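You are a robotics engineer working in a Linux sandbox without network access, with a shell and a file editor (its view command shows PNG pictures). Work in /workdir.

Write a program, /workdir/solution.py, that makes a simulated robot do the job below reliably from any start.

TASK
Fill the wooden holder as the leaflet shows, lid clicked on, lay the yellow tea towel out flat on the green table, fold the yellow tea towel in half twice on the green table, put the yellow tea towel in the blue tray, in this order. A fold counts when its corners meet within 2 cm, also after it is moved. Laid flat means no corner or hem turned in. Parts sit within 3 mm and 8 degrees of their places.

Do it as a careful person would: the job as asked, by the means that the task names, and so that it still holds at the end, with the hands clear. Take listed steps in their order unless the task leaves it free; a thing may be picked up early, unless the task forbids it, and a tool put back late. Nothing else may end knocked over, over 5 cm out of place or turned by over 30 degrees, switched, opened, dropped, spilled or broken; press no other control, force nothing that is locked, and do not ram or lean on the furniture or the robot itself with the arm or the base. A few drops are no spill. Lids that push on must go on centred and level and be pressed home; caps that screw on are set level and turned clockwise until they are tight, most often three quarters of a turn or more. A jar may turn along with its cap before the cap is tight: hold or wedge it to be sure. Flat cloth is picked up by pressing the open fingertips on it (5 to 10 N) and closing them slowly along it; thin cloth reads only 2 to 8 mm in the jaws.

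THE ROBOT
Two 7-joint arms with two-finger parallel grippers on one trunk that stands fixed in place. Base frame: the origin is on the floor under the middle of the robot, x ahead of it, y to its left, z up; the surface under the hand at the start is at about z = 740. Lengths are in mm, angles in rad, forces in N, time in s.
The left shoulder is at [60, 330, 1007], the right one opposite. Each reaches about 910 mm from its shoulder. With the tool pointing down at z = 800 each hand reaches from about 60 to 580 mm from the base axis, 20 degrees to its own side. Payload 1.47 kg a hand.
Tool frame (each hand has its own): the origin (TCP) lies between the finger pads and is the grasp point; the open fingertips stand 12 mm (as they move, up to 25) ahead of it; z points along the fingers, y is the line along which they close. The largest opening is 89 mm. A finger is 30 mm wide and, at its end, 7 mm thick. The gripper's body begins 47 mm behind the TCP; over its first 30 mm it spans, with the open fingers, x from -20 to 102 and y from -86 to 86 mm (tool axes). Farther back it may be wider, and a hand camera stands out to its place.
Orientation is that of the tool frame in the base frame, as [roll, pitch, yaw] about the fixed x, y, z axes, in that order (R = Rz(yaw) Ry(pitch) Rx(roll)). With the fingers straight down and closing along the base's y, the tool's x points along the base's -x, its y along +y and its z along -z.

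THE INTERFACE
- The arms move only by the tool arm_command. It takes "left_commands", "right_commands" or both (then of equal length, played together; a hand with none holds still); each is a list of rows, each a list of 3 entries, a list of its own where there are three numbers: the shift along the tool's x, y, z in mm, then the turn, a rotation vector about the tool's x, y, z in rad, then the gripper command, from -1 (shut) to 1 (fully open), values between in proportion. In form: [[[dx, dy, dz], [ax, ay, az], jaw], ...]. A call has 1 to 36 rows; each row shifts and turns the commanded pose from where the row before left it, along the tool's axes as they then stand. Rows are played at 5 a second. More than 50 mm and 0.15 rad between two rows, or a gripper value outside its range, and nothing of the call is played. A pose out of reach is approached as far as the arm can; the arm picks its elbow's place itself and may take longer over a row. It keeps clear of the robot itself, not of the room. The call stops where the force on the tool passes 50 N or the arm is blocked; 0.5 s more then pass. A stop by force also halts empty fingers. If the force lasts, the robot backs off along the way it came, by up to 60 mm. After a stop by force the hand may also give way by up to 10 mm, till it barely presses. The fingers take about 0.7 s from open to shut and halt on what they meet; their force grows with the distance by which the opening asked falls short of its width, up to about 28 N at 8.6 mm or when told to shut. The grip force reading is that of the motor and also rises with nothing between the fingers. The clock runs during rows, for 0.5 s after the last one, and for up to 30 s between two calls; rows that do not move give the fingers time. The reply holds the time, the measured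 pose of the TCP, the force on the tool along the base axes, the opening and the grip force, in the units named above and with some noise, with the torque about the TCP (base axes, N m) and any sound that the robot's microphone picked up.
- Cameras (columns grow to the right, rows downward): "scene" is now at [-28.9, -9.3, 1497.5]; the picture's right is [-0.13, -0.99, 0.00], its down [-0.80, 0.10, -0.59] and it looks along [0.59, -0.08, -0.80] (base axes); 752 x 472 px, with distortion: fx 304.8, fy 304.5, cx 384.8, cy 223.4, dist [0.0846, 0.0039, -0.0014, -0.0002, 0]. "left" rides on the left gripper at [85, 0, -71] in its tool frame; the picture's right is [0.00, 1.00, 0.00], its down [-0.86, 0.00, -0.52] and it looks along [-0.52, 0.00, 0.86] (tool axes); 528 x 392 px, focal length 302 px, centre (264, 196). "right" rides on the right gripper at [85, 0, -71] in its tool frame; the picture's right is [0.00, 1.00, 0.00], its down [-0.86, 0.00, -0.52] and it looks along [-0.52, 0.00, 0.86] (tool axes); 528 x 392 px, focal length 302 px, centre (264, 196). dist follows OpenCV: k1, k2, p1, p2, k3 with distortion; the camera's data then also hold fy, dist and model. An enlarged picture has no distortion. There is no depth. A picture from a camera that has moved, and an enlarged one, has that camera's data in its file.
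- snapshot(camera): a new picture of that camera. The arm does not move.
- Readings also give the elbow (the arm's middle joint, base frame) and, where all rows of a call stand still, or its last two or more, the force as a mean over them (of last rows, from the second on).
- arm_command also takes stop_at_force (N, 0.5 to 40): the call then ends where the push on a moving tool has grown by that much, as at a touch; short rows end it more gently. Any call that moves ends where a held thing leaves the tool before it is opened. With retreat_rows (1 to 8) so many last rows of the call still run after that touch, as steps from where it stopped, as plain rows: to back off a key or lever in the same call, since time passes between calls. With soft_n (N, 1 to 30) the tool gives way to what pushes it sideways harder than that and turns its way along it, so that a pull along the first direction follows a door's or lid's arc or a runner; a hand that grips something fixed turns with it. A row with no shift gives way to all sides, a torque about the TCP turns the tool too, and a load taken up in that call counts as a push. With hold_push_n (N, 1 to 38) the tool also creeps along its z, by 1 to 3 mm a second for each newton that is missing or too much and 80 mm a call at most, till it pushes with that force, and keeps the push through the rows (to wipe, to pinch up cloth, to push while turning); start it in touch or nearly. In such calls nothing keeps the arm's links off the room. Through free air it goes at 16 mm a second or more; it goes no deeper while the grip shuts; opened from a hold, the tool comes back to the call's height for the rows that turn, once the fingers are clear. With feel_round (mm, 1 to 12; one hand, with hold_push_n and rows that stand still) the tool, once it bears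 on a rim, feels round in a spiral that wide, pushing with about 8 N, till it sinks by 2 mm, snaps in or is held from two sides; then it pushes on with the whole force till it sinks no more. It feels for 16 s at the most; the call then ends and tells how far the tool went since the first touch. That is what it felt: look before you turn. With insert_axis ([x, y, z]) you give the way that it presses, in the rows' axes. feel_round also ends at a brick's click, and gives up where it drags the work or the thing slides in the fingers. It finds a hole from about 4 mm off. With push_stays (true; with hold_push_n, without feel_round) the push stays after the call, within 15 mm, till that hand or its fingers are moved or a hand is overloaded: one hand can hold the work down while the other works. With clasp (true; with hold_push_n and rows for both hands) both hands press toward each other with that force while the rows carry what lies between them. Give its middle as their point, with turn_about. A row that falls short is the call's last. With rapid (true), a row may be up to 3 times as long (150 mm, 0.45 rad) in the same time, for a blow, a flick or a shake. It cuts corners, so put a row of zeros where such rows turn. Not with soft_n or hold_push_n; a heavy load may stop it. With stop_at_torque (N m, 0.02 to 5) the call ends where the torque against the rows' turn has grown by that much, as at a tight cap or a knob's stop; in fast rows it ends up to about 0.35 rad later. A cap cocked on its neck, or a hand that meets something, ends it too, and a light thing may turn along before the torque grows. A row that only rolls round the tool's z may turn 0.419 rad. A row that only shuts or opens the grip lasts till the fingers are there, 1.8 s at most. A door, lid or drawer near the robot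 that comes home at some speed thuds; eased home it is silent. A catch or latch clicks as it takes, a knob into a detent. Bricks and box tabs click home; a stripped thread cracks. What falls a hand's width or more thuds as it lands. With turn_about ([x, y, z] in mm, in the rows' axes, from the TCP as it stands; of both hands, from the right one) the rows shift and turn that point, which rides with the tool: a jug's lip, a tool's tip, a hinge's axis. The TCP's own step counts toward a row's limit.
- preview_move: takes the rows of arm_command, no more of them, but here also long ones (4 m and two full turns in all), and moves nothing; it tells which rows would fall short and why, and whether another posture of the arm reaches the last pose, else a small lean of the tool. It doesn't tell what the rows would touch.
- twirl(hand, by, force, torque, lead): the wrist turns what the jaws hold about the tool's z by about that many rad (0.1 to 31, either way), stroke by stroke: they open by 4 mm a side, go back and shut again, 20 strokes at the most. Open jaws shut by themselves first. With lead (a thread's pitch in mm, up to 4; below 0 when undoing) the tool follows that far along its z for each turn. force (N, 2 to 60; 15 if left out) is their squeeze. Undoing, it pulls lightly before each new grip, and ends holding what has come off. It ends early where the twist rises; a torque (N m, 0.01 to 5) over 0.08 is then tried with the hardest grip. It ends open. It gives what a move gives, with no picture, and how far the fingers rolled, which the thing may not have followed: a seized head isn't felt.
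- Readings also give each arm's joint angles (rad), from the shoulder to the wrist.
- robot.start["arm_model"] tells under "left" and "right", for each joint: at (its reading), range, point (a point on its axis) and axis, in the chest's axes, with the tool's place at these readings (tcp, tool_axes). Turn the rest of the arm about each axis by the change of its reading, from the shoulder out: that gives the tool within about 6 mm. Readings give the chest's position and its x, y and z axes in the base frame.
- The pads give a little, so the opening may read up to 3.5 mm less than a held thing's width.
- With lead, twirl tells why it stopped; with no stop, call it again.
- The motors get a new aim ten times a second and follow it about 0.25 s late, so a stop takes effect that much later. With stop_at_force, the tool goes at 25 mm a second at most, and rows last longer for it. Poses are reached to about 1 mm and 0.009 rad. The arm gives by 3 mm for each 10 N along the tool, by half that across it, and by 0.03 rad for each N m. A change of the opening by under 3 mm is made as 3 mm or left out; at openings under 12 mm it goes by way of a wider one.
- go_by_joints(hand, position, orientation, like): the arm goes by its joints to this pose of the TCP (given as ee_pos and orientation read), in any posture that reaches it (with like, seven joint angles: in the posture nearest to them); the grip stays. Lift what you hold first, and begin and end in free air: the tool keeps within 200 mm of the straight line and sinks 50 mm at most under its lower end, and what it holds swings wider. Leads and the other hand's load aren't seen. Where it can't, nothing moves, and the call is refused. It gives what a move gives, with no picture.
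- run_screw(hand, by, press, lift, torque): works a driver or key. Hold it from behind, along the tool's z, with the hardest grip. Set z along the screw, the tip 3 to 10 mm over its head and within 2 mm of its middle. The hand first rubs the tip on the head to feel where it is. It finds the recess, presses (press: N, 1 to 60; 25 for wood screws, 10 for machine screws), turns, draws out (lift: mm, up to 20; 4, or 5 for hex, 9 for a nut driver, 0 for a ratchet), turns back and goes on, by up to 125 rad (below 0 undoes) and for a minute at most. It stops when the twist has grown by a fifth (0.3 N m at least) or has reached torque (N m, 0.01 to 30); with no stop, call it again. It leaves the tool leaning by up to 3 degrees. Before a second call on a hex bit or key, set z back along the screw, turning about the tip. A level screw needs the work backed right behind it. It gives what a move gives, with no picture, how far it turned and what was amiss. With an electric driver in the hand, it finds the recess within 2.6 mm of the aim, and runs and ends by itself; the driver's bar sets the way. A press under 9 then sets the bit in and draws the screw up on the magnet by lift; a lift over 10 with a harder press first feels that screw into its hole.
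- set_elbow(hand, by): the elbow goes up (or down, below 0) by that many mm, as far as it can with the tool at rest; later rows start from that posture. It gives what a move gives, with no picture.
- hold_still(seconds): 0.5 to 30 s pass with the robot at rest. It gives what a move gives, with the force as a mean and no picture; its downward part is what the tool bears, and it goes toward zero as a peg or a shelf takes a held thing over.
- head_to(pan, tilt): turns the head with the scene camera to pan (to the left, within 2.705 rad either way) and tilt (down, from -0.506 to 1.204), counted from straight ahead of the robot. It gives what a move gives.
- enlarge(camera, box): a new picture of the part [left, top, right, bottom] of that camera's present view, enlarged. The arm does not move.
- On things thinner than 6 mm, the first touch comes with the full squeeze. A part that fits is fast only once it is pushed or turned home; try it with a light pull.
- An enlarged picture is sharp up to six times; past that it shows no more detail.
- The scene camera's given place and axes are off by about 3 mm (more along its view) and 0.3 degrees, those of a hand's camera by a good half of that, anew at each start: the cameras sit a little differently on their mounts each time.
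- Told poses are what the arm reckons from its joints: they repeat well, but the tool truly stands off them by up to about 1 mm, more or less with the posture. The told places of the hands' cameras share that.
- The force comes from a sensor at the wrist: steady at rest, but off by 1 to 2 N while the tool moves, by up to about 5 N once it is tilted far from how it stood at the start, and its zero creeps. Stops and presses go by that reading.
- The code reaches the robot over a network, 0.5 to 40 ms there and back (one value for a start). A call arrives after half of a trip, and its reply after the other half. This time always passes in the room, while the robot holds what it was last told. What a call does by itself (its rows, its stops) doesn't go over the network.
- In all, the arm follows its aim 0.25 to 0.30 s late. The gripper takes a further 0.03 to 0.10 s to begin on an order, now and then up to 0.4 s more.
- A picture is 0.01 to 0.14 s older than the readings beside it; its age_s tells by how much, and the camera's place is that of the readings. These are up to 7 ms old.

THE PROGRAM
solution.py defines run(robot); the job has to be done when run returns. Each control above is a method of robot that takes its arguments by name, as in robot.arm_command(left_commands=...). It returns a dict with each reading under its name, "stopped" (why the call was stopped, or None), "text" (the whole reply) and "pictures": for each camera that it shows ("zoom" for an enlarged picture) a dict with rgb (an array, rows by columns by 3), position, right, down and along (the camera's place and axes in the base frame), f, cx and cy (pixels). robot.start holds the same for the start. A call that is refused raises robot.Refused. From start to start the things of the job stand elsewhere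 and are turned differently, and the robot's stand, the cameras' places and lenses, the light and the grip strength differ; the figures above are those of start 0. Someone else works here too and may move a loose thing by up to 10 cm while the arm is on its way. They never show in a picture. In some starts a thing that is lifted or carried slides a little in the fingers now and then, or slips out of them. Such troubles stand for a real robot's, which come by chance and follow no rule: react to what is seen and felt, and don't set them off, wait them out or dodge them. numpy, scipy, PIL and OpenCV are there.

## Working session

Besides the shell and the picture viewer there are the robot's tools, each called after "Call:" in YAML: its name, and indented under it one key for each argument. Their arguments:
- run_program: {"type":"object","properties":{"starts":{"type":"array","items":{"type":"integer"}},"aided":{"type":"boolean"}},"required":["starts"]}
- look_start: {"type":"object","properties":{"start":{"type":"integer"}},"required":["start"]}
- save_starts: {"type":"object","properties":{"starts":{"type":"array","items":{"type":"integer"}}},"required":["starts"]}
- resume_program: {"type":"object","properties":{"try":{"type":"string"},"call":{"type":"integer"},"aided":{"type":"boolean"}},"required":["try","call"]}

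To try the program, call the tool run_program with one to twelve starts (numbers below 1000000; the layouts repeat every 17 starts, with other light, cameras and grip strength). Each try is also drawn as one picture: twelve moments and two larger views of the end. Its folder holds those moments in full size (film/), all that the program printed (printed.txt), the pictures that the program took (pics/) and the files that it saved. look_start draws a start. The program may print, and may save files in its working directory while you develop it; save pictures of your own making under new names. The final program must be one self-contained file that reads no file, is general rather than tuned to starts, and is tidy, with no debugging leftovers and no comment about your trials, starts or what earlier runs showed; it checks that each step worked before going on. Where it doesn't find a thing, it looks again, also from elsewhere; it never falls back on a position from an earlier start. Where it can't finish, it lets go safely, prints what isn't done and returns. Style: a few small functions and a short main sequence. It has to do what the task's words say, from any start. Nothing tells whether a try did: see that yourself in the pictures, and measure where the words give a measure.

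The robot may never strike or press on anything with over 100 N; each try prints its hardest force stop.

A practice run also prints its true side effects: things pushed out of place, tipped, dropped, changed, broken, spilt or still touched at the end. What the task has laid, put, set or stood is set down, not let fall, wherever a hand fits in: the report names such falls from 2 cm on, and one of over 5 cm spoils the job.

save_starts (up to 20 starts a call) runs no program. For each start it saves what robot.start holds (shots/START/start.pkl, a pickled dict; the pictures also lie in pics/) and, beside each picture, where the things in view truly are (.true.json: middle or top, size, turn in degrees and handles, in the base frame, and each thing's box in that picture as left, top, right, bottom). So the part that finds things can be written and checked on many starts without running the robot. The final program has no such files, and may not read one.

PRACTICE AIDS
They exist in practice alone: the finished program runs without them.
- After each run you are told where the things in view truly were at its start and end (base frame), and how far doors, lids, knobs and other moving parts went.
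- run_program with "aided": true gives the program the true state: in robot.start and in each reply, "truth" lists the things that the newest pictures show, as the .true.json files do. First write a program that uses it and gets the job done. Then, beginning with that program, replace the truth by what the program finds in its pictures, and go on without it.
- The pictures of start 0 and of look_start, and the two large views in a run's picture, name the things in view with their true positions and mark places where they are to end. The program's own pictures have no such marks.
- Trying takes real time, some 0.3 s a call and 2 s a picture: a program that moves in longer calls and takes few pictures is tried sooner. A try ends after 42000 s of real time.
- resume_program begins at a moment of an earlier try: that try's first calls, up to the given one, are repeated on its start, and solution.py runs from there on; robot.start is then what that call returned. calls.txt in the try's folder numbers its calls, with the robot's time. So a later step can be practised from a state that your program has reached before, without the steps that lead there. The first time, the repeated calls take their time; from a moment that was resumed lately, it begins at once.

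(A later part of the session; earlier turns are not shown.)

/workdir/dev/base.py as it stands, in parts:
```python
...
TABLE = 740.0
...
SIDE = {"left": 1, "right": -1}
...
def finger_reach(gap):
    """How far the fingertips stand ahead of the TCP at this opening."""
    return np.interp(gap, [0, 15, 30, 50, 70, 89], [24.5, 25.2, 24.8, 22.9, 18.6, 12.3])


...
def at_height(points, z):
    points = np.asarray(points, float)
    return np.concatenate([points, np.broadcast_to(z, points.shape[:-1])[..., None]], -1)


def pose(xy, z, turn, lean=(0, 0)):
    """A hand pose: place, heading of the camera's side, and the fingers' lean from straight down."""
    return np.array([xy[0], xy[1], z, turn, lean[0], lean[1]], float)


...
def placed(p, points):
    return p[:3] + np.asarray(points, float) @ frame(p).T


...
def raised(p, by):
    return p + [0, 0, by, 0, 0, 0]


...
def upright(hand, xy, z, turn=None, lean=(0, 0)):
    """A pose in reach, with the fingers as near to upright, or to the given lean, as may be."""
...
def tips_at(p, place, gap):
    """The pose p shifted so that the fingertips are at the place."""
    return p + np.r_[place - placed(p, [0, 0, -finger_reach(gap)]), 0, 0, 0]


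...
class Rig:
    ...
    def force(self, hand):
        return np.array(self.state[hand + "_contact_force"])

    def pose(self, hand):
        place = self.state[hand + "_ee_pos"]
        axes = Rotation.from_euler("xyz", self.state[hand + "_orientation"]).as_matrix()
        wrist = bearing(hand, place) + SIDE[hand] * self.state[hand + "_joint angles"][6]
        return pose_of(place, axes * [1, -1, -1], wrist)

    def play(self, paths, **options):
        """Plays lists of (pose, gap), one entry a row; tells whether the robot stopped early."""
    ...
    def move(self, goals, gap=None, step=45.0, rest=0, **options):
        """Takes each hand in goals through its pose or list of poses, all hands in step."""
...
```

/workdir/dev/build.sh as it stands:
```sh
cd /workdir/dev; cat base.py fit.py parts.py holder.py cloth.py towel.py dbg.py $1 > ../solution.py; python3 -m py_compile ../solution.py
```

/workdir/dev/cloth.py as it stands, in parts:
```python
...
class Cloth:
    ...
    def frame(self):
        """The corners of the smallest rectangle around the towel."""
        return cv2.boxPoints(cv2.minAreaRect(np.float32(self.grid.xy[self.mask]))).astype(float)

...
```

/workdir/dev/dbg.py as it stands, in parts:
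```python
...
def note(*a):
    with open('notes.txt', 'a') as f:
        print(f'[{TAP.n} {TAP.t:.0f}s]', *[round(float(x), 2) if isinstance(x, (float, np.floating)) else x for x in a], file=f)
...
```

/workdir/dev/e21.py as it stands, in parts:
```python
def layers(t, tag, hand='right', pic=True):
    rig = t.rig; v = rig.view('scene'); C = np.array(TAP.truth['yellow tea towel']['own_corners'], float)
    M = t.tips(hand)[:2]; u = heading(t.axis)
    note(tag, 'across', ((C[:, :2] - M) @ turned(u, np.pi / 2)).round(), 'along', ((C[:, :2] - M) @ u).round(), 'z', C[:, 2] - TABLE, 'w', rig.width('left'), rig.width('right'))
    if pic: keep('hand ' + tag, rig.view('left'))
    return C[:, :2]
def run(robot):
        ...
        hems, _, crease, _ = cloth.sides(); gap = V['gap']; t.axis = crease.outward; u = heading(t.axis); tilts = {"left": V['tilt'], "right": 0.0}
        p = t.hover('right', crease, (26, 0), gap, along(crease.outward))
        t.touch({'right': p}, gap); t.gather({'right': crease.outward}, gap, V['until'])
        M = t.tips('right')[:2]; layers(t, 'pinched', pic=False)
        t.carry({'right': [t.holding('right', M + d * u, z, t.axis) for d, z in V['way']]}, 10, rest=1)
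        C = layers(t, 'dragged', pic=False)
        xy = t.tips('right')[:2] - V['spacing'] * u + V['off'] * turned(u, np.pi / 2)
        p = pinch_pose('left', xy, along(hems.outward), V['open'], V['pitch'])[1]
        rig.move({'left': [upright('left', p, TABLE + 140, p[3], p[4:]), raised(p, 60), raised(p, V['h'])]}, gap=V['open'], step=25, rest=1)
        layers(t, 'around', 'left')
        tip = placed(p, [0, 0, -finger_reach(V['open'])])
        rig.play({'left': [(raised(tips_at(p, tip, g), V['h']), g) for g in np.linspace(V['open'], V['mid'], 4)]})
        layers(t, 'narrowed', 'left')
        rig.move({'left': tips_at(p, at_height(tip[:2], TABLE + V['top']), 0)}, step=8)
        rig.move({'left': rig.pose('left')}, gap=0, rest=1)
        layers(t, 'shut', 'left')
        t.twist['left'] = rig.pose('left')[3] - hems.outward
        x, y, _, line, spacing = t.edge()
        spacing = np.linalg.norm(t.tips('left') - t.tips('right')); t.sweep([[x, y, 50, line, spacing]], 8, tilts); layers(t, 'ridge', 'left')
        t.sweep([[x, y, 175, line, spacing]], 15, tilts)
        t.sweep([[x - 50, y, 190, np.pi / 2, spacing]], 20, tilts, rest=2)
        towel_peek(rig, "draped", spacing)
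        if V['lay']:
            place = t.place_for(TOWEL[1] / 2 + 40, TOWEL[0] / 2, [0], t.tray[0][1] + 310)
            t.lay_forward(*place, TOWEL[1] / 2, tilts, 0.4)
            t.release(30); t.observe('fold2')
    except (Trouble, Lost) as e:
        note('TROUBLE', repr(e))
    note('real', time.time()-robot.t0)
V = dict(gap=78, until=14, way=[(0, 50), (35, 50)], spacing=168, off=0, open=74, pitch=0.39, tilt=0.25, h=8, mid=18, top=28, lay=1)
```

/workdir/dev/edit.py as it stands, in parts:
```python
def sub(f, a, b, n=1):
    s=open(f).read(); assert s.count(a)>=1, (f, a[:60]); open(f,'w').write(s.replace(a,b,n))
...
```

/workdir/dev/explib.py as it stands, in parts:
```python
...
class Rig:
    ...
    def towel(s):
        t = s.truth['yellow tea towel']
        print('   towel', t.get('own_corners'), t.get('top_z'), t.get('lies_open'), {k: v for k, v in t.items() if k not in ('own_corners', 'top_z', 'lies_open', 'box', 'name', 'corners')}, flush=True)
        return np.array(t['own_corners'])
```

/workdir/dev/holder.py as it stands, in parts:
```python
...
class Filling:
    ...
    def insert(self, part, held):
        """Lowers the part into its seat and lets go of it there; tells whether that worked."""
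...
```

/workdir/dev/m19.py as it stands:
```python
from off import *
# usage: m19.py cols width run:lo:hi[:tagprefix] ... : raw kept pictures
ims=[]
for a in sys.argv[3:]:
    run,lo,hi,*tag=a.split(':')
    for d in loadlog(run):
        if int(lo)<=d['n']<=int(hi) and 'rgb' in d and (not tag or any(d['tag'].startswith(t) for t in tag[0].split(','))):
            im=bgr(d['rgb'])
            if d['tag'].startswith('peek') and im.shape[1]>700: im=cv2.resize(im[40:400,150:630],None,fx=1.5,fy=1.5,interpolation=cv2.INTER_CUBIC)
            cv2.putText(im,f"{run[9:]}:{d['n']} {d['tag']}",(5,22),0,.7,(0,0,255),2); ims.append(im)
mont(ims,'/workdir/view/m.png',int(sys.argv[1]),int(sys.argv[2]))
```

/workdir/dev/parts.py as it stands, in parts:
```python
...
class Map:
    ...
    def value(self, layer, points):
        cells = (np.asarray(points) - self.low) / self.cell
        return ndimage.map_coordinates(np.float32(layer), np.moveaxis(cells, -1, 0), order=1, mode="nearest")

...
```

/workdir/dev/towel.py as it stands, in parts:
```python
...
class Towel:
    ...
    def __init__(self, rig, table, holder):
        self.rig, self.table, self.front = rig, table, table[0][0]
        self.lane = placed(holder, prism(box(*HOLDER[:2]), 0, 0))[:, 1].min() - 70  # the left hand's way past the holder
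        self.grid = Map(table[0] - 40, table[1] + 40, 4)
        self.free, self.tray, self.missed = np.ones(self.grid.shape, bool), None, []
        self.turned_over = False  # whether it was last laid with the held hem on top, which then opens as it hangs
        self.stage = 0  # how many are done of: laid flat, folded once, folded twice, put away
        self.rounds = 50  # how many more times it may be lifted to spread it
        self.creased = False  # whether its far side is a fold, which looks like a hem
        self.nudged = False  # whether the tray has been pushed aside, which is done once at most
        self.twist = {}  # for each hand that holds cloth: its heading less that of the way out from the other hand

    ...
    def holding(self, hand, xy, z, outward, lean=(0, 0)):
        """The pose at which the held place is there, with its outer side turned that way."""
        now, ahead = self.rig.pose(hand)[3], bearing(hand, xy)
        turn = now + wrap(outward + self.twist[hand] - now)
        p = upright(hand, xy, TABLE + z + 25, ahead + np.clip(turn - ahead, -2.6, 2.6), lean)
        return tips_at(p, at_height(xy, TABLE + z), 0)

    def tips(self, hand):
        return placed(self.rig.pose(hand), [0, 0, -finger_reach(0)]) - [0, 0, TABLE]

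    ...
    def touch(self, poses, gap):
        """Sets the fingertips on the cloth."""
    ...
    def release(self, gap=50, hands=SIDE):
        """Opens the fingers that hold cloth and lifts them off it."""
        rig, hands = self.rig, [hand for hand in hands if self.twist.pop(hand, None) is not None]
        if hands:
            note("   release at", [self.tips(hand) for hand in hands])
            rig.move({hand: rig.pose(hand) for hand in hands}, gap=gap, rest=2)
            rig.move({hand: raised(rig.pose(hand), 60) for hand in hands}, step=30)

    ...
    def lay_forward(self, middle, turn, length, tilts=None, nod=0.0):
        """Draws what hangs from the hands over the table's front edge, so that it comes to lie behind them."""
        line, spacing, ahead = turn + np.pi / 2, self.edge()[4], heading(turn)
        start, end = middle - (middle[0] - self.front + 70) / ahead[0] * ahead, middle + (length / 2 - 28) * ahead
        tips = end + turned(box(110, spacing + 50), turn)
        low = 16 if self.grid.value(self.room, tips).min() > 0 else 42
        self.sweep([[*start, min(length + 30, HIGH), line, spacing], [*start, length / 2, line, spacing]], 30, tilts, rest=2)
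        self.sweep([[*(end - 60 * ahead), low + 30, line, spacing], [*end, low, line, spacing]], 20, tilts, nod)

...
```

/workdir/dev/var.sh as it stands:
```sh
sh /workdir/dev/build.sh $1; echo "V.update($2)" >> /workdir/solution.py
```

```bash
cd /workdir; tail -n +5 runs/054_start104/notes.txt | cut -c1-200; python3 dev/m19.py 3 480 054_start104:0:100:hand,peek,fold2
```

```text
[12 548s] PINCHED right 78 14 8 ok [4.3] [-0.2  0.   0. ]
[13 548s] pinched across [ 156. -155. -154.  157.] along [-173. -178. -175. -175.] z [1. 1. 3. 3.] w 30.0 4.3
[15 551s] dragged across [ 130. -126. -124.  130.] along [-177. -187. -184. -179.] z [1. 1. 3. 3.] w 30.0 4.3
[17 558s] around across [ 129. -127. -125.  130.] along [-17. -26. -24. -19.] z [1. 1. 3. 3.] w 74.0 4.3
[20 559s] narrowed across [ 124. -115. -111.  114.] along [-15. -26. -24. -21.] z [1. 1. 3. 3.] w 11.6 4.3
[24 563s] shut across [ 113. -113. -110.  110.] along [-19. -28. -26. -23.] z [1. 1. 3. 2.] w 4.1 4.3
[27 564s] ridge across [ 107. -104. -101.  102.] along [-28. -35. -33. -31.] z [1. 1. 3. 3.] w 4.1 4.3
[31 571s]   draped 165.0 [[518, 140, 788], [513, 146, 793], [506, 147, 805], [528, 146, 803]] open 0.06 top 961.0 sides [ 9. 14. 22. 19.] diag [22. 18.]
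[31 571s] place [489.57 -90.  ] 0 15.0
[33 579s]    release at [array([539.92,  -7.04,  16.12]), array([ 540.83, -171.44,   17.46])]
[41 591s] FOLD2 area 40 [225. 159. 222. 173.] [0.7, 0.59, 0.5, 0.27] [[411, 22, 741], [413, 27, 744], [423, 29, 746], [426, 30, 741]] open 0.27 top 752.0 sides [ 6. 10.  6. 17.] diag [15. 14.]
[41 591s] real 297.19
```

View /workdir/view/m.png

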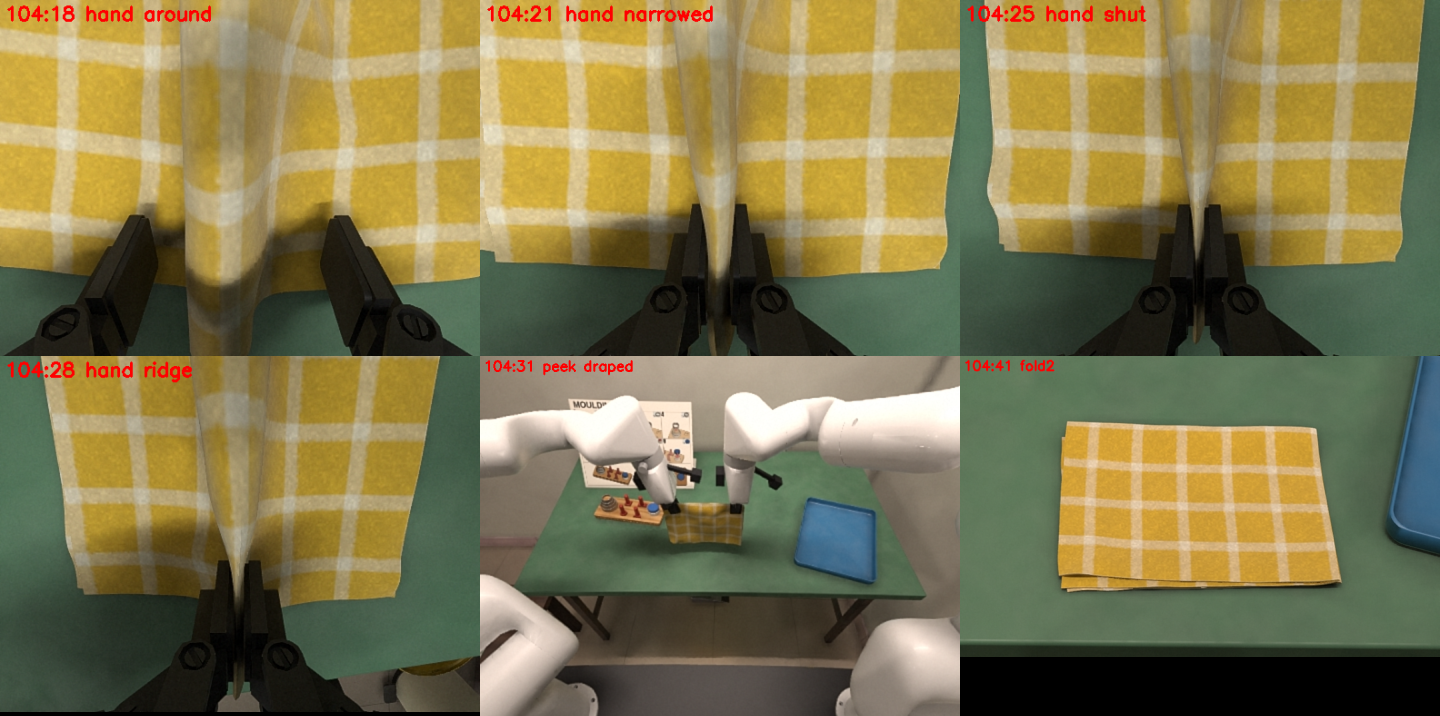

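```bash
cd /workdir; python3 - <<'EOF'
s=open('dev/e21.py').read()
a=s.index("        rig.play({'left': [(raised(tips_at"); b=s.index("        layers(t, 'shut'")
s=s[:a]+'''        rig.play({'left': [(raised(tips_at(p, tip, g), V['h']), g) for g in V['gaps']]})
'''+s[b:]
s=s[:s.index("V = dict")]+"V = dict(gap=78, until=14, way=[(0, 50), (35, 50)], spacing=168, off=0, open=74, pitch=0.3, tilt=0.2, h=13, gaps=[62, 50, 38, 26, 0, 0], lay=1)\n"
open('dev/e21.py','w').write(s)
EOF
sh dev/build.sh e21.py
```

```text
(no output)
```

Call:
resume_program:
  try: "042_start104"
  call: 314
  aided: true

```text
start 104: the program ran to its end; ended at 598 s after 37 calls; force stops 0; side effects: none; picture: runs/055_start104/film.png
truly, at the start (base frame, mm): wooden holder middle [686.0, 314.0, 769.0], turned -99.0 degrees; large pastry ring middle [475.0, 295.0, 748.0], turned 10.0 degrees; medium pastry ring middle [542.0, 523.0, 748.0], turned 18.0 degrees; small pastry ring middle [546.0, 115.0, 748.0], turned -160.0 degrees; tiny pastry ring middle [547.0, 214.0, 748.0], turned 79.0 degrees; round cake stamp middle [638.0, 472.0, 765.0], turned 109.0 degrees; square cake stamp middle [575.0, 409.0, 765.0], turned -58.0 degrees; triangular cake stamp middle [462.0, 562.0, 765.0], turned -26.0 degrees; oblong cake stamp middle [518.0, 374.0, 765.0], turned -89.0 degrees; dye pot middle [405.0, 73.0, 755.0], turned 179.0 degrees; dye pot lid middle [450.0, 388.0, 746.0], turned -165.0 degrees; yellow tea towel middle [530.0, -25.0, 760.0], its own corners [[450.0, -92.0, 741.0], [601.0, -119.0, 745.0], [663.0, 38.0, 741.0], [505.0, 100.0, 741.0]], 25% lying open; green table top [715.0, 0.0, 740.0], turned -90.0 degrees; tray top [595.0, -363.0,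 744.0], turned -114.0 degrees
truly, at the end (base frame, mm): wooden holder middle [686.0, 314.0, 769.0], turned -99.0 degrees; large pastry ring middle [698.0, 392.0, 766.0], turned 17.0 degrees; medium pastry ring middle [698.0, 392.0, 776.0], turned 2.0 degrees; small pastry ring middle [698.0, 391.0, 786.0], turned 120.0 degrees; tiny pastry ring middle [698.0, 391.0, 796.0], turned 99.0 degrees; round cake stamp middle [664.0, 336.0, 775.0], turned 81.0 degrees; square cake stamp middle [714.0, 329.0, 775.0], turned -99.0 degrees; triangular cake stamp middle [659.0, 284.0, 775.0], turned -99.0 degrees; oblong cake stamp middle [706.0, 277.0, 775.0], turned -99.0 degrees; dye pot middle [672.0, 228.0, 765.0], turned -154.0 degrees; dye pot lid middle [672.0, 228.0, 781.0], turned 178.0 degrees; yellow tea towel middle [498.0, -81.0, 743.0], its own corners [[420.0, 23.0, 741.0], [424.0, 34.0, 743.0], [429.0, 32.0, 745.0], [434.0, 30.0, 741.0]], 27% lying open; green table top [715.0, 0.0, 740.0], turned -90.0 degrees; tray top [571.0, -397.0, 744.0], turned -108.0 degrees; blue tray middle [571.0, -397.0, 752.0], turned -108.0 degrees
```

```bash
cd /workdir; tail -n +5 runs/055_start104/notes.txt | cut -c1-200; python3 dev/m19.py 3 480 055_start104:0:100:hand,peek,fold2
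```

```text
[12 553s] PINCHED right 78 14 8 ok [5.9] [-0.2  0.  -0. ]
[13 553s] pinched across [ 156. -156. -154.  157.] along [-172. -177. -174. -174.] z [1. 1. 3. 3.] w 30.0 5.9
[15 555s] dragged across [ 132. -128. -126.  133.] along [-177. -185. -183. -178.] z [1. 1. 3. 3.] w 30.0 5.9
[17 561s] around across [ 132. -128. -126.  132.] along [-14. -23. -20. -16.] z [1. 1. 3. 3.] w 74.0 5.9
[20 569s] shut across [ 118. -112. -111.  108.] along [-17. -28. -25. -22.] z [1. 1. 3. 3.] w 4.9 5.9
[23 570s] ridge across [104. -99. -97.  95.] along [-26. -36. -33. -30.] z [1. 1. 3. 2.] w 4.3 5.9
[27 576s]   draped 167.96 [[518, 138, 799], [517, 158, 811], [497, 152, 817], [528, 143, 813]] open 0.06 top 968.0 sides [23. 22. 33. 18.] diag [31. 19.]
[27 576s] place [489.57 -90.  ] 0 15.0
[29 584s]    release at [array([541.01,  -5.31,  17.41]), array([ 541.87, -174.16,   16.95])]
[37 597s] FOLD2 area 40 [230. 161. 224. 167.] [0.76, 0.73, 0.71, 0.26] [[420, 23, 741], [424, 34, 743], [429, 32, 745], [434, 30, 741]] open 0.27 top 757.0 sides [12.  6.  7. 16.] diag [13. 11.]
[37 597s] real 303.48
```

View /workdir/view/m.png

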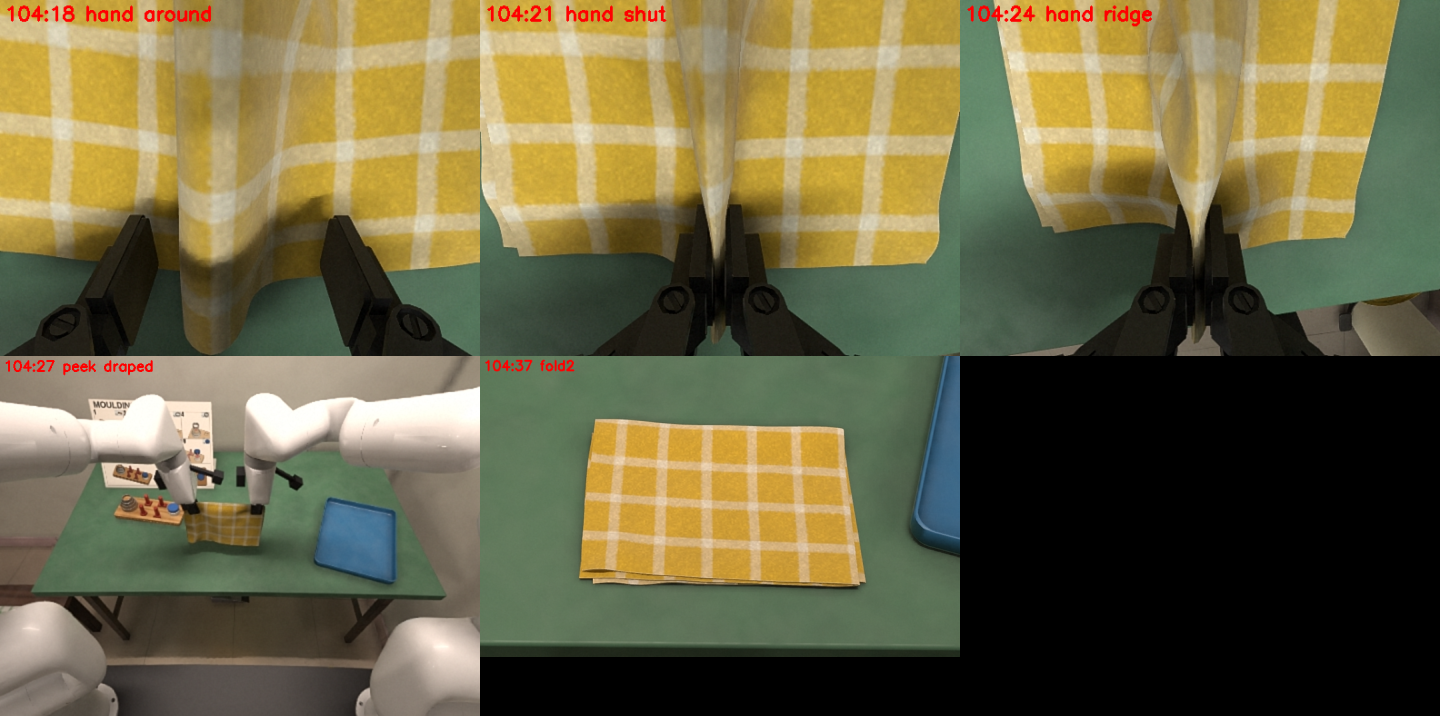

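```bash
cd /workdir; cp dev/towel.py dev/towel10.py; cat dev/edit.py; python3 - <<'EOF'
import sys; sys.path.insert(0,'/workdir/dev')
from edit import *
f='/workdir/dev/towel.py'
sub(f,'''        self.twist = {}  # for each hand''','''        self.bite = dict.fromkeys(SIDE, 0)  # how much more of the cloth each hand has in its fingers than a pinch takes
        self.twist = {}  # for each hand''')
sub(f,'''        return tips_at(p, at_height(xy, TABLE + z), 0)

    def tips(self, hand):
        return placed(self.rig.pose(hand), [0, 0, -finger_reach(0)]) - [0, 0, TABLE]''','''        return tips_at(p, at_height(xy, TABLE + z) - self.bite[hand] * frame(p)[:, 2], 0)

    def tips(self, hand):
        return placed(self.rig.pose(hand), [0, 0, self.bite[hand] - finger_reach(0)]) - [0, 0, TABLE]''')
sub(f,'''        if hands:
            note("   release at", [self.tips(hand) for hand in hands])
''','''        if hands:
            note("   release at", [self.tips(hand) for hand in hands])
            self.bite.update(dict.fromkeys(hands, 0))
''')
sub(f,'''        low = 16 if self.grid.value(self.room, tips).min() > 0 else 42''','''        low = 16 + self.bite["left"] / 2 if self.grid.value(self.room, tips).min() > 0 else 42''')
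s=open('/workdir/dev/e21.py').read()
a=s.index("        rig.move({'left': [upright('left', p"); b=s.index("        layers(t, 'shut'")
s=s[:a]+'''        rig.move({'left': upright('left', p, TABLE + 140, p[3], p[4:])}, gap=V['open'])
        t.touch({'left': p}, V['open']); note('touched', rig.pose('left')[2] - p[2], rig.force('left'))
        p = raised(rig.pose('left'), V['h'])
        rig.move({'left': p}); layers(t, 'around', 'left')
        tip = placed(p, [0, 0, -finger_reach(V['open'])])
        rig.play({'left': [(tips_at(p, tip, g), g) for g in V['gaps']]}); note('force', rig.force('left'))
        t.bite['left'] = V['bite']
'''+s[b:]
s=s.replace("tilts, 0.4)","tilts, V['nod'])")
s=s[:s.index("V = dict")]+"V = dict(gap=78, until=14, way=[(0, 50), (28, 50)], spacing=168, off=0, open=74, pitch=0.3, tilt=0.18, h=3.5, gaps=[62, 50, 40, 30, 22, 14, 0, 0], bite=19, nod=0.6, lay=1)\n"
open('/workdir/dev/e21.py','w').write(s)
EOF
sh dev/build.sh e21.py
```

```text
def sub(f, a, b, n=1):
    s=open(f).read(); assert s.count(a)>=1, (f, a[:60]); open(f,'w').write(s.replace(a,b,n))
def between(f, a, b, new):
    s=open(f).read(); i=s.index(a); j=s.index(b,i) if b else len(s); open(f,'w').write(s[:i]+new+s[j:])
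```

Call:
resume_program:
  try: "042_start104"
  call: 314
  aided: true

```text
start 104: the program ran to its end; ended at 595 s after 40 calls; force stops 0; side effects: none; picture: runs/056_start104/film.png
truly, at the start (base frame, mm): wooden holder middle [686.0, 314.0, 769.0], turned -99.0 degrees; large pastry ring middle [475.0, 295.0, 748.0], turned 10.0 degrees; medium pastry ring middle [542.0, 523.0, 748.0], turned 18.0 degrees; small pastry ring middle [546.0, 115.0, 748.0], turned -160.0 degrees; tiny pastry ring middle [547.0, 214.0, 748.0], turned 79.0 degrees; round cake stamp middle [638.0, 472.0, 765.0], turned 109.0 degrees; square cake stamp middle [575.0, 409.0, 765.0], turned -58.0 degrees; triangular cake stamp middle [462.0, 562.0, 765.0], turned -26.0 degrees; oblong cake stamp middle [518.0, 374.0, 765.0], turned -89.0 degrees; dye pot middle [405.0, 73.0, 755.0], turned 179.0 degrees; dye pot lid middle [450.0, 388.0, 746.0], turned -165.0 degrees; yellow tea towel middle [530.0, -25.0, 760.0], its own corners [[450.0, -92.0, 741.0], [601.0, -119.0, 745.0], [663.0, 38.0, 741.0], [505.0, 100.0, 741.0]], 25% lying open; green table top [715.0, 0.0, 740.0], turned -90.0 degrees; tray top [595.0, -363.0, 744.0], turned -114.0 degrees
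truly, at the end (base frame, mm): wooden holder middle [686.0, 314.0, 769.0], turned -99.0 degrees; large pastry ring middle [698.0, 392.0, 766.0], turned 17.0 degrees; medium pastry ring middle [698.0, 392.0, 776.0], turned 2.0 degrees; small pastry ring middle [698.0, 391.0, 786.0], turned 120.0 degrees; tiny pastry ring middle [698.0, 391.0, 796.0], turned 99.0 degrees; round cake stamp middle [664.0, 336.0, 775.0], turned 81.0 degrees; square cake stamp middle [714.0, 329.0, 775.0], turned -99.0 degrees; triangular cake stamp middle [659.0, 284.0, 775.0], turned -99.0 degrees; oblong cake stamp middle [706.0, 277.0, 775.0], turned -99.0 degrees; dye pot middle [672.0, 228.0, 765.0], turned -154.0 degrees; dye pot lid middle [672.0, 228.0, 781.0], turned 178.0 degrees; yellow tea towel middle [491.0, -90.0, 743.0], its own corners [[403.0, 10.0, 741.0], [403.0, 14.0, 743.0], [418.0, 19.0, 744.0], [421.0, 19.0, 741.0]], 28% lying open; green table top [715.0, 0.0, 740.0], turned -90.0 degrees; tray top [571.0, -397.0, 744.0], turned -108.0 degrees; blue tray middle [571.0, -397.0, 752.0], turned -108.0 degrees
```

```bash
cd /workdir; d=$(ls -d runs/*_start104 | tail -1); tail -n +5 $d/notes.txt | cut -c1-200; python3 dev/m19.py 3 480 $(basename $d):0:100:hand,peek,fold2
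```

```text
[12 548s] PINCHED right 78 14 8 ok [4.3] [-0.2 -0.   0. ]
[13 548s] pinched across [ 156. -155. -154.  157.] along [-172. -177. -174. -174.] z [1. 1. 3. 3.] w 30.0 4.3
[15 550s] dragged across [ 134. -129. -128.  133.] along [-173. -183. -181. -175.] z [1. 1. 3. 3.] w 30.0 4.3
[18 557s] touched 2.57 [-0.1  0.4  0.8]
[20 558s] around across [ 134. -130. -129.  133.] along [-11. -21. -18. -12.] z [1. 1. 3. 2.] w 74.0 4.3
[22 567s] force [-0.7  0.5  0.4]
[23 567s] shut across [ 125. -120. -112.  112.] along [ -8. -15. -17. -15.] z [1. 1. 2. 3.] w 4.3 4.3
[26 568s] ridge across [ 115. -113. -105.  102.] along [-14. -19. -21. -22.] z [1. 1. 3. 3.] w 4.1 4.3
[30 574s]   draped 170.52 [[509, 131, 778], [502, 136, 780], [501, 141, 797], [511, 138, 795]] open 0.05 top 961.0 sides [ 9. 18. 11. 18.] diag [23. 18.]
[30 574s] place [489.57 -90.  ] 0 15.0
[32 582s]    release at [array([540.24,  -5.94,  26.42]), array([ 540.09, -175.67,   25.66])]
[40 595s] FOLD2 area 40 [223. 158. 223. 176.] [0.73, 0.47, 0.41, 0.21] [[403, 10, 741], [403, 14, 743], [418, 19, 744], [421, 19, 741]] open 0.28 top 758.0 sides [ 4. 16.  4. 20.] diag [18. 19.]
[40 595s] real 292.22
```

View /workdir/view/m.png

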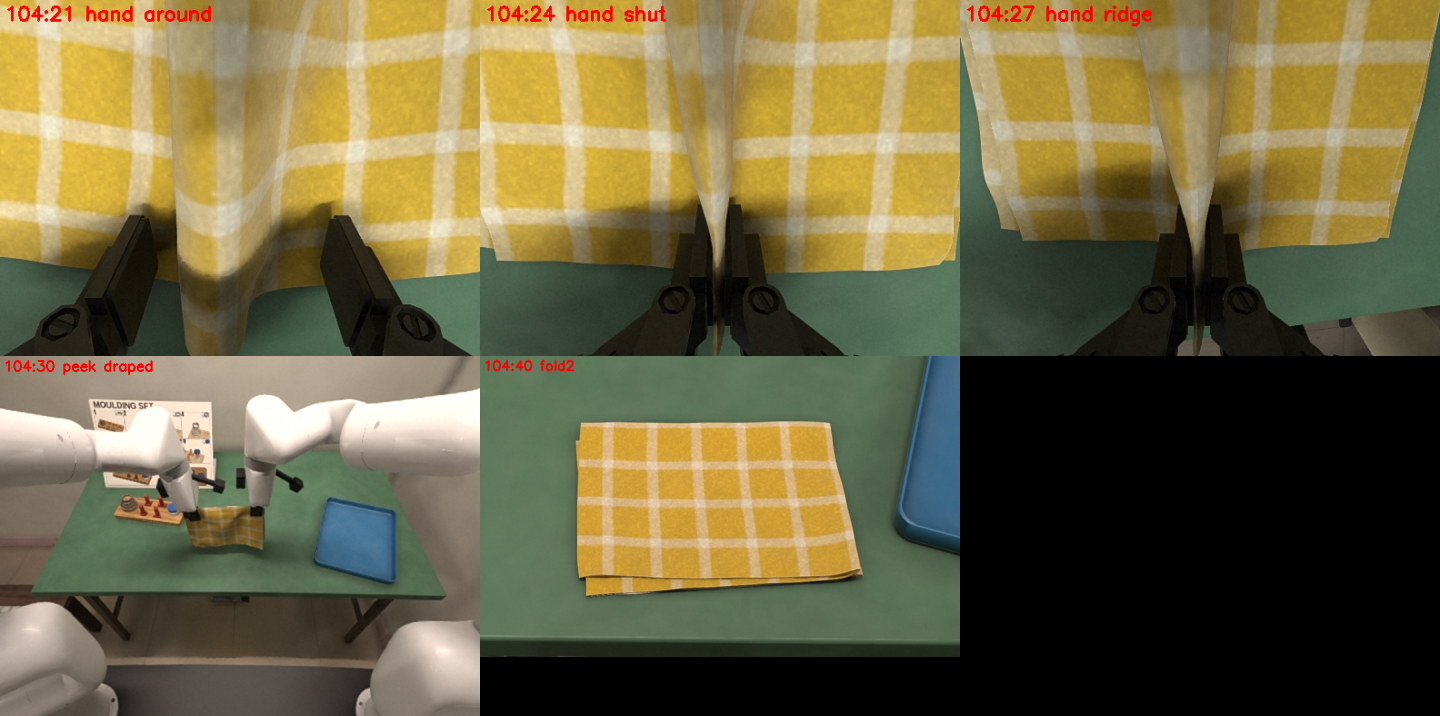

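```bash
cd /workdir; python3 - <<'EOF'
s=open('/workdir/dev/e21.py').read()
a=s.index("        rig.move({'left': upright('left', p, TABLE + 140"); b=s.index("        layers(t, 'shut'")
s=s[:a]+'''        rig.move({'left': [upright('left', p, TABLE + 140, p[3], p[4:]), raised(p, 60), raised(p, V['h'])]}, gap=V['open'], step=25, rest=1)
        p = raised(p, V['h']); tip = placed(p, [0, 0, -finger_reach(V['open'])])
        rig.play({'left': [(tips_at(p, tip, g), g) for g in V['guide']]}); layers(t, 'guided', 'left')
        for d in V['more']:
            rig.move({h: rig.pose(h) + np.r_[d * u, 0, 0, 0, 0] for h in SIDE}, step=10, rest=1); layers(t, f'more {d}', 'left')
        p = rig.pose('left'); tip = placed(p, [0, 0, -finger_reach(V['guide'][-1])]) + [0, 0, V['rise']]
        rig.play({'left': [(tips_at(p, tip, g), g) for g in V['gaps']]})
        t.bite['left'] = V['bite']
'''+s[b:]
s=s[:s.index("V = dict")]+"V = dict(gap=78, until=14, way=[(0, 50), (25, 50)], spacing=160, off=0, open=74, pitch=0.3, tilt=0.18, h=10, guide=[60, 46, 32, 32], more=[25, 25], rise=0, gaps=[22, 0, 0], bite=15, nod=0.6, lay=0)\n"
open('/workdir/dev/e21.py','w').write(s)
EOF
sh dev/build.sh e21.py; cat > dev/last.sh <<'EOF'
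cd /workdir; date; d=$(ls -d runs/*_start* | tail -1); tail -n +5 $d/notes.txt | cut -c1-170; python3 dev/m19.py ${1:-3} 400 $(basename $d):0:1000:hand,peek,fold2
EOF
```

```text
(no output)
```

Call:
resume_program:
  try: "042_start104"
  call: 314
  aided: true

```text
start 104: the program ran to its end; ended at 577 s after 34 calls; force stops 0; side effects: ms towel is still touched; picture: runs/057_start104/film.png
truly, at the start (base frame, mm): wooden holder middle [686.0, 314.0, 769.0], turned -99.0 degrees; large pastry ring middle [475.0, 295.0, 748.0], turned 10.0 degrees; medium pastry ring middle [542.0, 523.0, 748.0], turned 18.0 degrees; small pastry ring middle [546.0, 115.0, 748.0], turned -160.0 degrees; tiny pastry ring middle [547.0, 214.0, 748.0], turned 79.0 degrees; round cake stamp middle [638.0, 472.0, 765.0], turned 109.0 degrees; square cake stamp middle [575.0, 409.0, 765.0], turned -58.0 degrees; triangular cake stamp middle [462.0, 562.0, 765.0], turned -26.0 degrees; oblong cake stamp middle [518.0, 374.0, 765.0], turned -89.0 degrees; dye pot middle [405.0, 73.0, 755.0], turned 179.0 degrees; dye pot lid middle [450.0, 388.0, 746.0], turned -165.0 degrees; yellow tea towel middle [530.0, -25.0, 760.0], its own corners [[450.0, -92.0, 741.0], [601.0, -119.0, 745.0], [663.0, 38.0, 741.0], [505.0, 100.0, 741.0]], 25% lying open; green table top [715.0, 0.0, 740.0], turned -90.0 degrees; tray top [595.0, -363.0, 744.0], turned -114.0 degrees
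truly, at the end (base frame, mm): wooden holder middle [686.0, 314.0, 769.0], turned -99.0 degrees; large pastry ring middle [698.0, 392.0, 766.0], turned 17.0 degrees; medium pastry ring middle [698.0, 392.0, 776.0], turned 2.0 degrees; small pastry ring middle [698.0, 391.0, 786.0], turned 120.0 degrees; tiny pastry ring middle [698.0, 391.0, 796.0], turned 99.0 degrees; round cake stamp middle [664.0, 336.0, 775.0], turned 81.0 degrees; square cake stamp middle [714.0, 329.0, 775.0], turned -99.0 degrees; triangular cake stamp middle [659.0, 284.0, 775.0], turned -99.0 degrees; oblong cake stamp middle [706.0, 277.0, 775.0], turned -99.0 degrees; dye pot middle [672.0, 228.0, 765.0], turned -154.0 degrees; dye pot lid middle [672.0, 228.0, 781.0], turned 178.0 degrees; yellow tea towel middle [554.0, 37.0, 877.0], its own corners [[563.0, 143.0, 798.0], [562.0, 154.0, 813.0], [555.0, 151.0, 816.0], [564.0, 143.0, 803.0]], 5% lying open; green table top [715.0, 0.0, 740.0], turned -90.0 degrees; tray top [571.0, -397.0, 744.0], turned -108.0 degrees; blue tray middle [571.0, -397.0, 752.0], turned -108.0 degrees; holder leaflet middle [910.0, 305.0, 873.0], turned -90.0 degrees
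```

```bash
sh /workdir/dev/last.sh
```

```text
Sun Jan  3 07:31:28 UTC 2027
[12 552s] PINCHED right 78 14 8 ok [6.5] [-0.2  -0.01 -0.01]
[13 552s] pinched across [ 157. -154. -153.  158.] along [-170. -177. -175. -173.] z [1. 1. 3. 3.] w 30.0 6.5
[15 555s] dragged across [ 138. -132. -130.  138.] along [-170. -180. -177. -171.] z [1. 1. 3. 3.] w 30.0 6.5
[18 562s] guided across [ 136. -130. -128.  136.] along [-13. -24. -21. -15.] z [1. 1. 3. 2.] w 32.4 6.5
[21 564s] more 25 across [ 125. -119. -118.  124.] along [-24. -34. -32. -26.] z [1. 1. 3. 2.] w 32.4 6.5
[24 565s] more 25 across [ 115. -111. -109.  115.] along [-32. -40. -37. -33.] z [1. 1. 3. 2.] w 32.4 6.5
[27 568s] shut across [111. -94. -93. 110.] along [-30. -43. -40. -32.] z [1. 1. 3. 2.] w 4.1 6.5
[30 569s] ridge across [103. -87. -87. 102.] along [-35. -47. -44. -37.] z [1. 1. 3. 2.] w 4.1 6.5
[34 576s]   draped 161.06 [[563, 143, 798], [562, 154, 813], [556, 151, 816], [564, 143, 803]] open 0.05 top 962.0 sides [19.  7. 17.  5.] diag [21. 15.]
[34 576s] real 209.3
```

View /workdir/view/m.png

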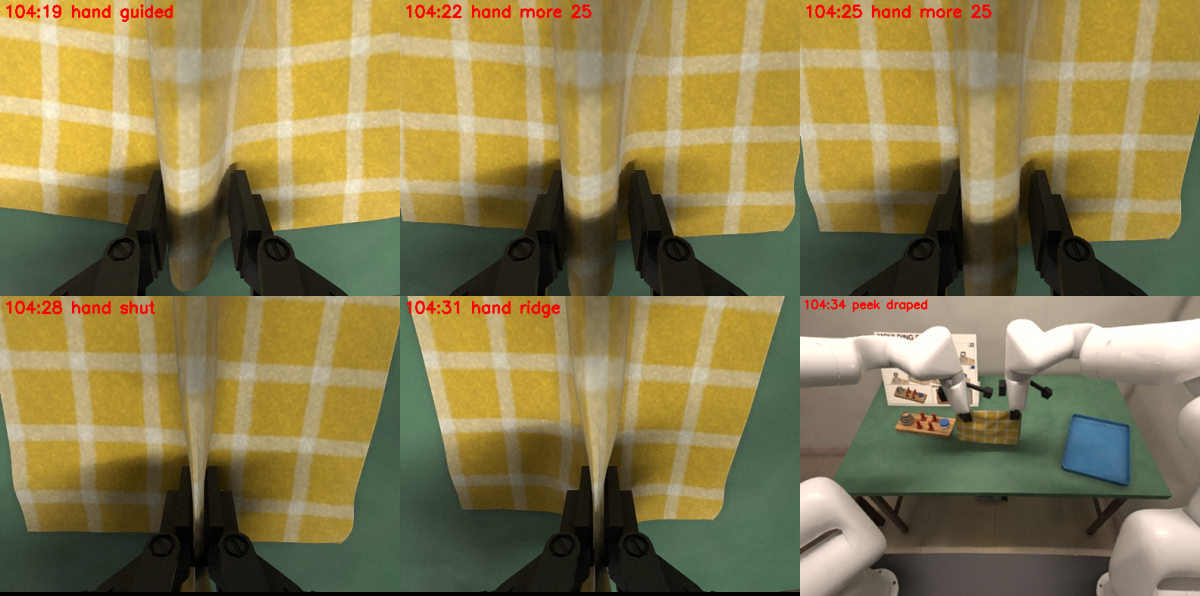

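```bash
cd /workdir; sh dev/var.sh e21.py "dict(way=[(0, 50), (28, 50)], spacing=163, guide=[60, 46, 30, 30], more=[10], rise=12, gaps=[30, 30, 0, 0], bite=0, lay=1, nod=0.5)"
```

```text
(no output)
```

Call:
resume_program:
  try: "042_start104"
  call: 314
  aided: true

```text
start 104: the program ran to its end; ended at 595 s after 41 calls; force stops 0; side effects: none; picture: runs/058_start104/film.png
truly, at the start (base frame, mm): wooden holder middle [686.0, 314.0, 769.0], turned -99.0 degrees; large pastry ring middle [475.0, 295.0, 748.0], turned 10.0 degrees; medium pastry ring middle [542.0, 523.0, 748.0], turned 18.0 degrees; small pastry ring middle [546.0, 115.0, 748.0], turned -160.0 degrees; tiny pastry ring middle [547.0, 214.0, 748.0], turned 79.0 degrees; round cake stamp middle [638.0, 472.0, 765.0], turned 109.0 degrees; square cake stamp middle [575.0, 409.0, 765.0], turned -58.0 degrees; triangular cake stamp middle [462.0, 562.0, 765.0], turned -26.0 degrees; oblong cake stamp middle [518.0, 374.0, 765.0], turned -89.0 degrees; dye pot middle [405.0, 73.0, 755.0], turned 179.0 degrees; dye pot lid middle [450.0, 388.0, 746.0], turned -165.0 degrees; yellow tea towel middle [530.0, -25.0, 760.0], its own corners [[450.0, -92.0, 741.0], [601.0, -119.0, 745.0], [663.0, 38.0, 741.0], [505.0, 100.0, 741.0]], 25% lying open; green table top [715.0, 0.0, 740.0], turned -90.0 degrees; tray top [595.0, -363.0, 744.0], turned -114.0 degrees
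truly, at the end (base frame, mm): wooden holder middle [686.0, 314.0, 769.0], turned -99.0 degrees; large pastry ring middle [698.0, 392.0, 766.0], turned 17.0 degrees; medium pastry ring middle [698.0, 392.0, 776.0], turned 2.0 degrees; small pastry ring middle [698.0, 391.0, 786.0], turned 120.0 degrees; tiny pastry ring middle [698.0, 391.0, 796.0], turned 99.0 degrees; round cake stamp middle [664.0, 336.0, 775.0], turned 81.0 degrees; square cake stamp middle [714.0, 329.0, 775.0], turned -99.0 degrees; triangular cake stamp middle [659.0, 284.0, 775.0], turned -99.0 degrees; oblong cake stamp middle [706.0, 277.0, 775.0], turned -99.0 degrees; dye pot middle [672.0, 228.0, 765.0], turned -154.0 degrees; dye pot lid middle [672.0, 228.0, 781.0], turned 178.0 degrees; yellow tea towel middle [493.0, -78.0, 743.0], its own corners [[411.0, 26.0, 741.0], [415.0, 32.0, 744.0], [424.0, 34.0, 746.0], [423.0, 30.0, 741.0]], 27% lying open; green table top [715.0, 0.0, 740.0], turned -90.0 degrees; tray top [571.0, -397.0, 744.0], turned -108.0 degrees; blue tray middle [571.0, -397.0, 752.0], turned -108.0 degrees
```

```bash
sh /workdir/dev/last.sh
```

```text
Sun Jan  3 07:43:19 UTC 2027
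[12 552s] PINCHED right 78 14 8 ok [5.9] [-0.19  0.   -0.  ]
[13 552s] pinched across [ 156. -155. -154.  157.] along [-174. -179. -176. -175.] z [1. 1. 3. 3.] w 30.0 5.9
[15 555s] dragged across [ 134. -133. -130.  135.] along [-172. -182. -179. -175.] z [1. 1. 3. 3.] w 30.0 5.9
[18 562s] guided across [ 134. -130. -127.  132.] along [-13. -24. -22. -16.] z [1. 1. 3. 2.] w 30.5 5.9
[21 564s] more 10 across [ 129. -127. -123.  128.] along [-19. -29. -27. -22.] z [1. 1. 3. 2.] w 30.5 5.9
[24 566s] shut across [ 126. -108. -111.  123.] along [-22. -36. -32. -25.] z [1. 1. 2. 2.] w 3.5 5.9
[27 568s] ridge across [ 114. -101. -101.  111.] along [-28. -42. -40. -31.] z [1. 1. 2. 3.] w 3.5 5.9
[31 574s]   draped 160.52 [[524, 140, 789], [515, 150, 796], [509, 150, 806], [529, 140, 800]] open 0.06 top 961.0 sides [15. 12. 23. 12.] diag [25. 18.]
[31 574s] place [489.57 -90.  ] 0 15.0
[33 583s]    release at [array([540.01, -10.14,  15.99]), array([ 540.45, -167.85,   17.85])]
[41 595s] FOLD2 area 39 [229. 159. 222. 163.] [0.62, 0.57, 0.55, 0.32] [[411, 26, 741], [415, 32, 744], [424, 34, 746], [423, 30, 741]] open 0.27 top 753.0 sides [ 8.  9.
[41 595s] real 255.7
```

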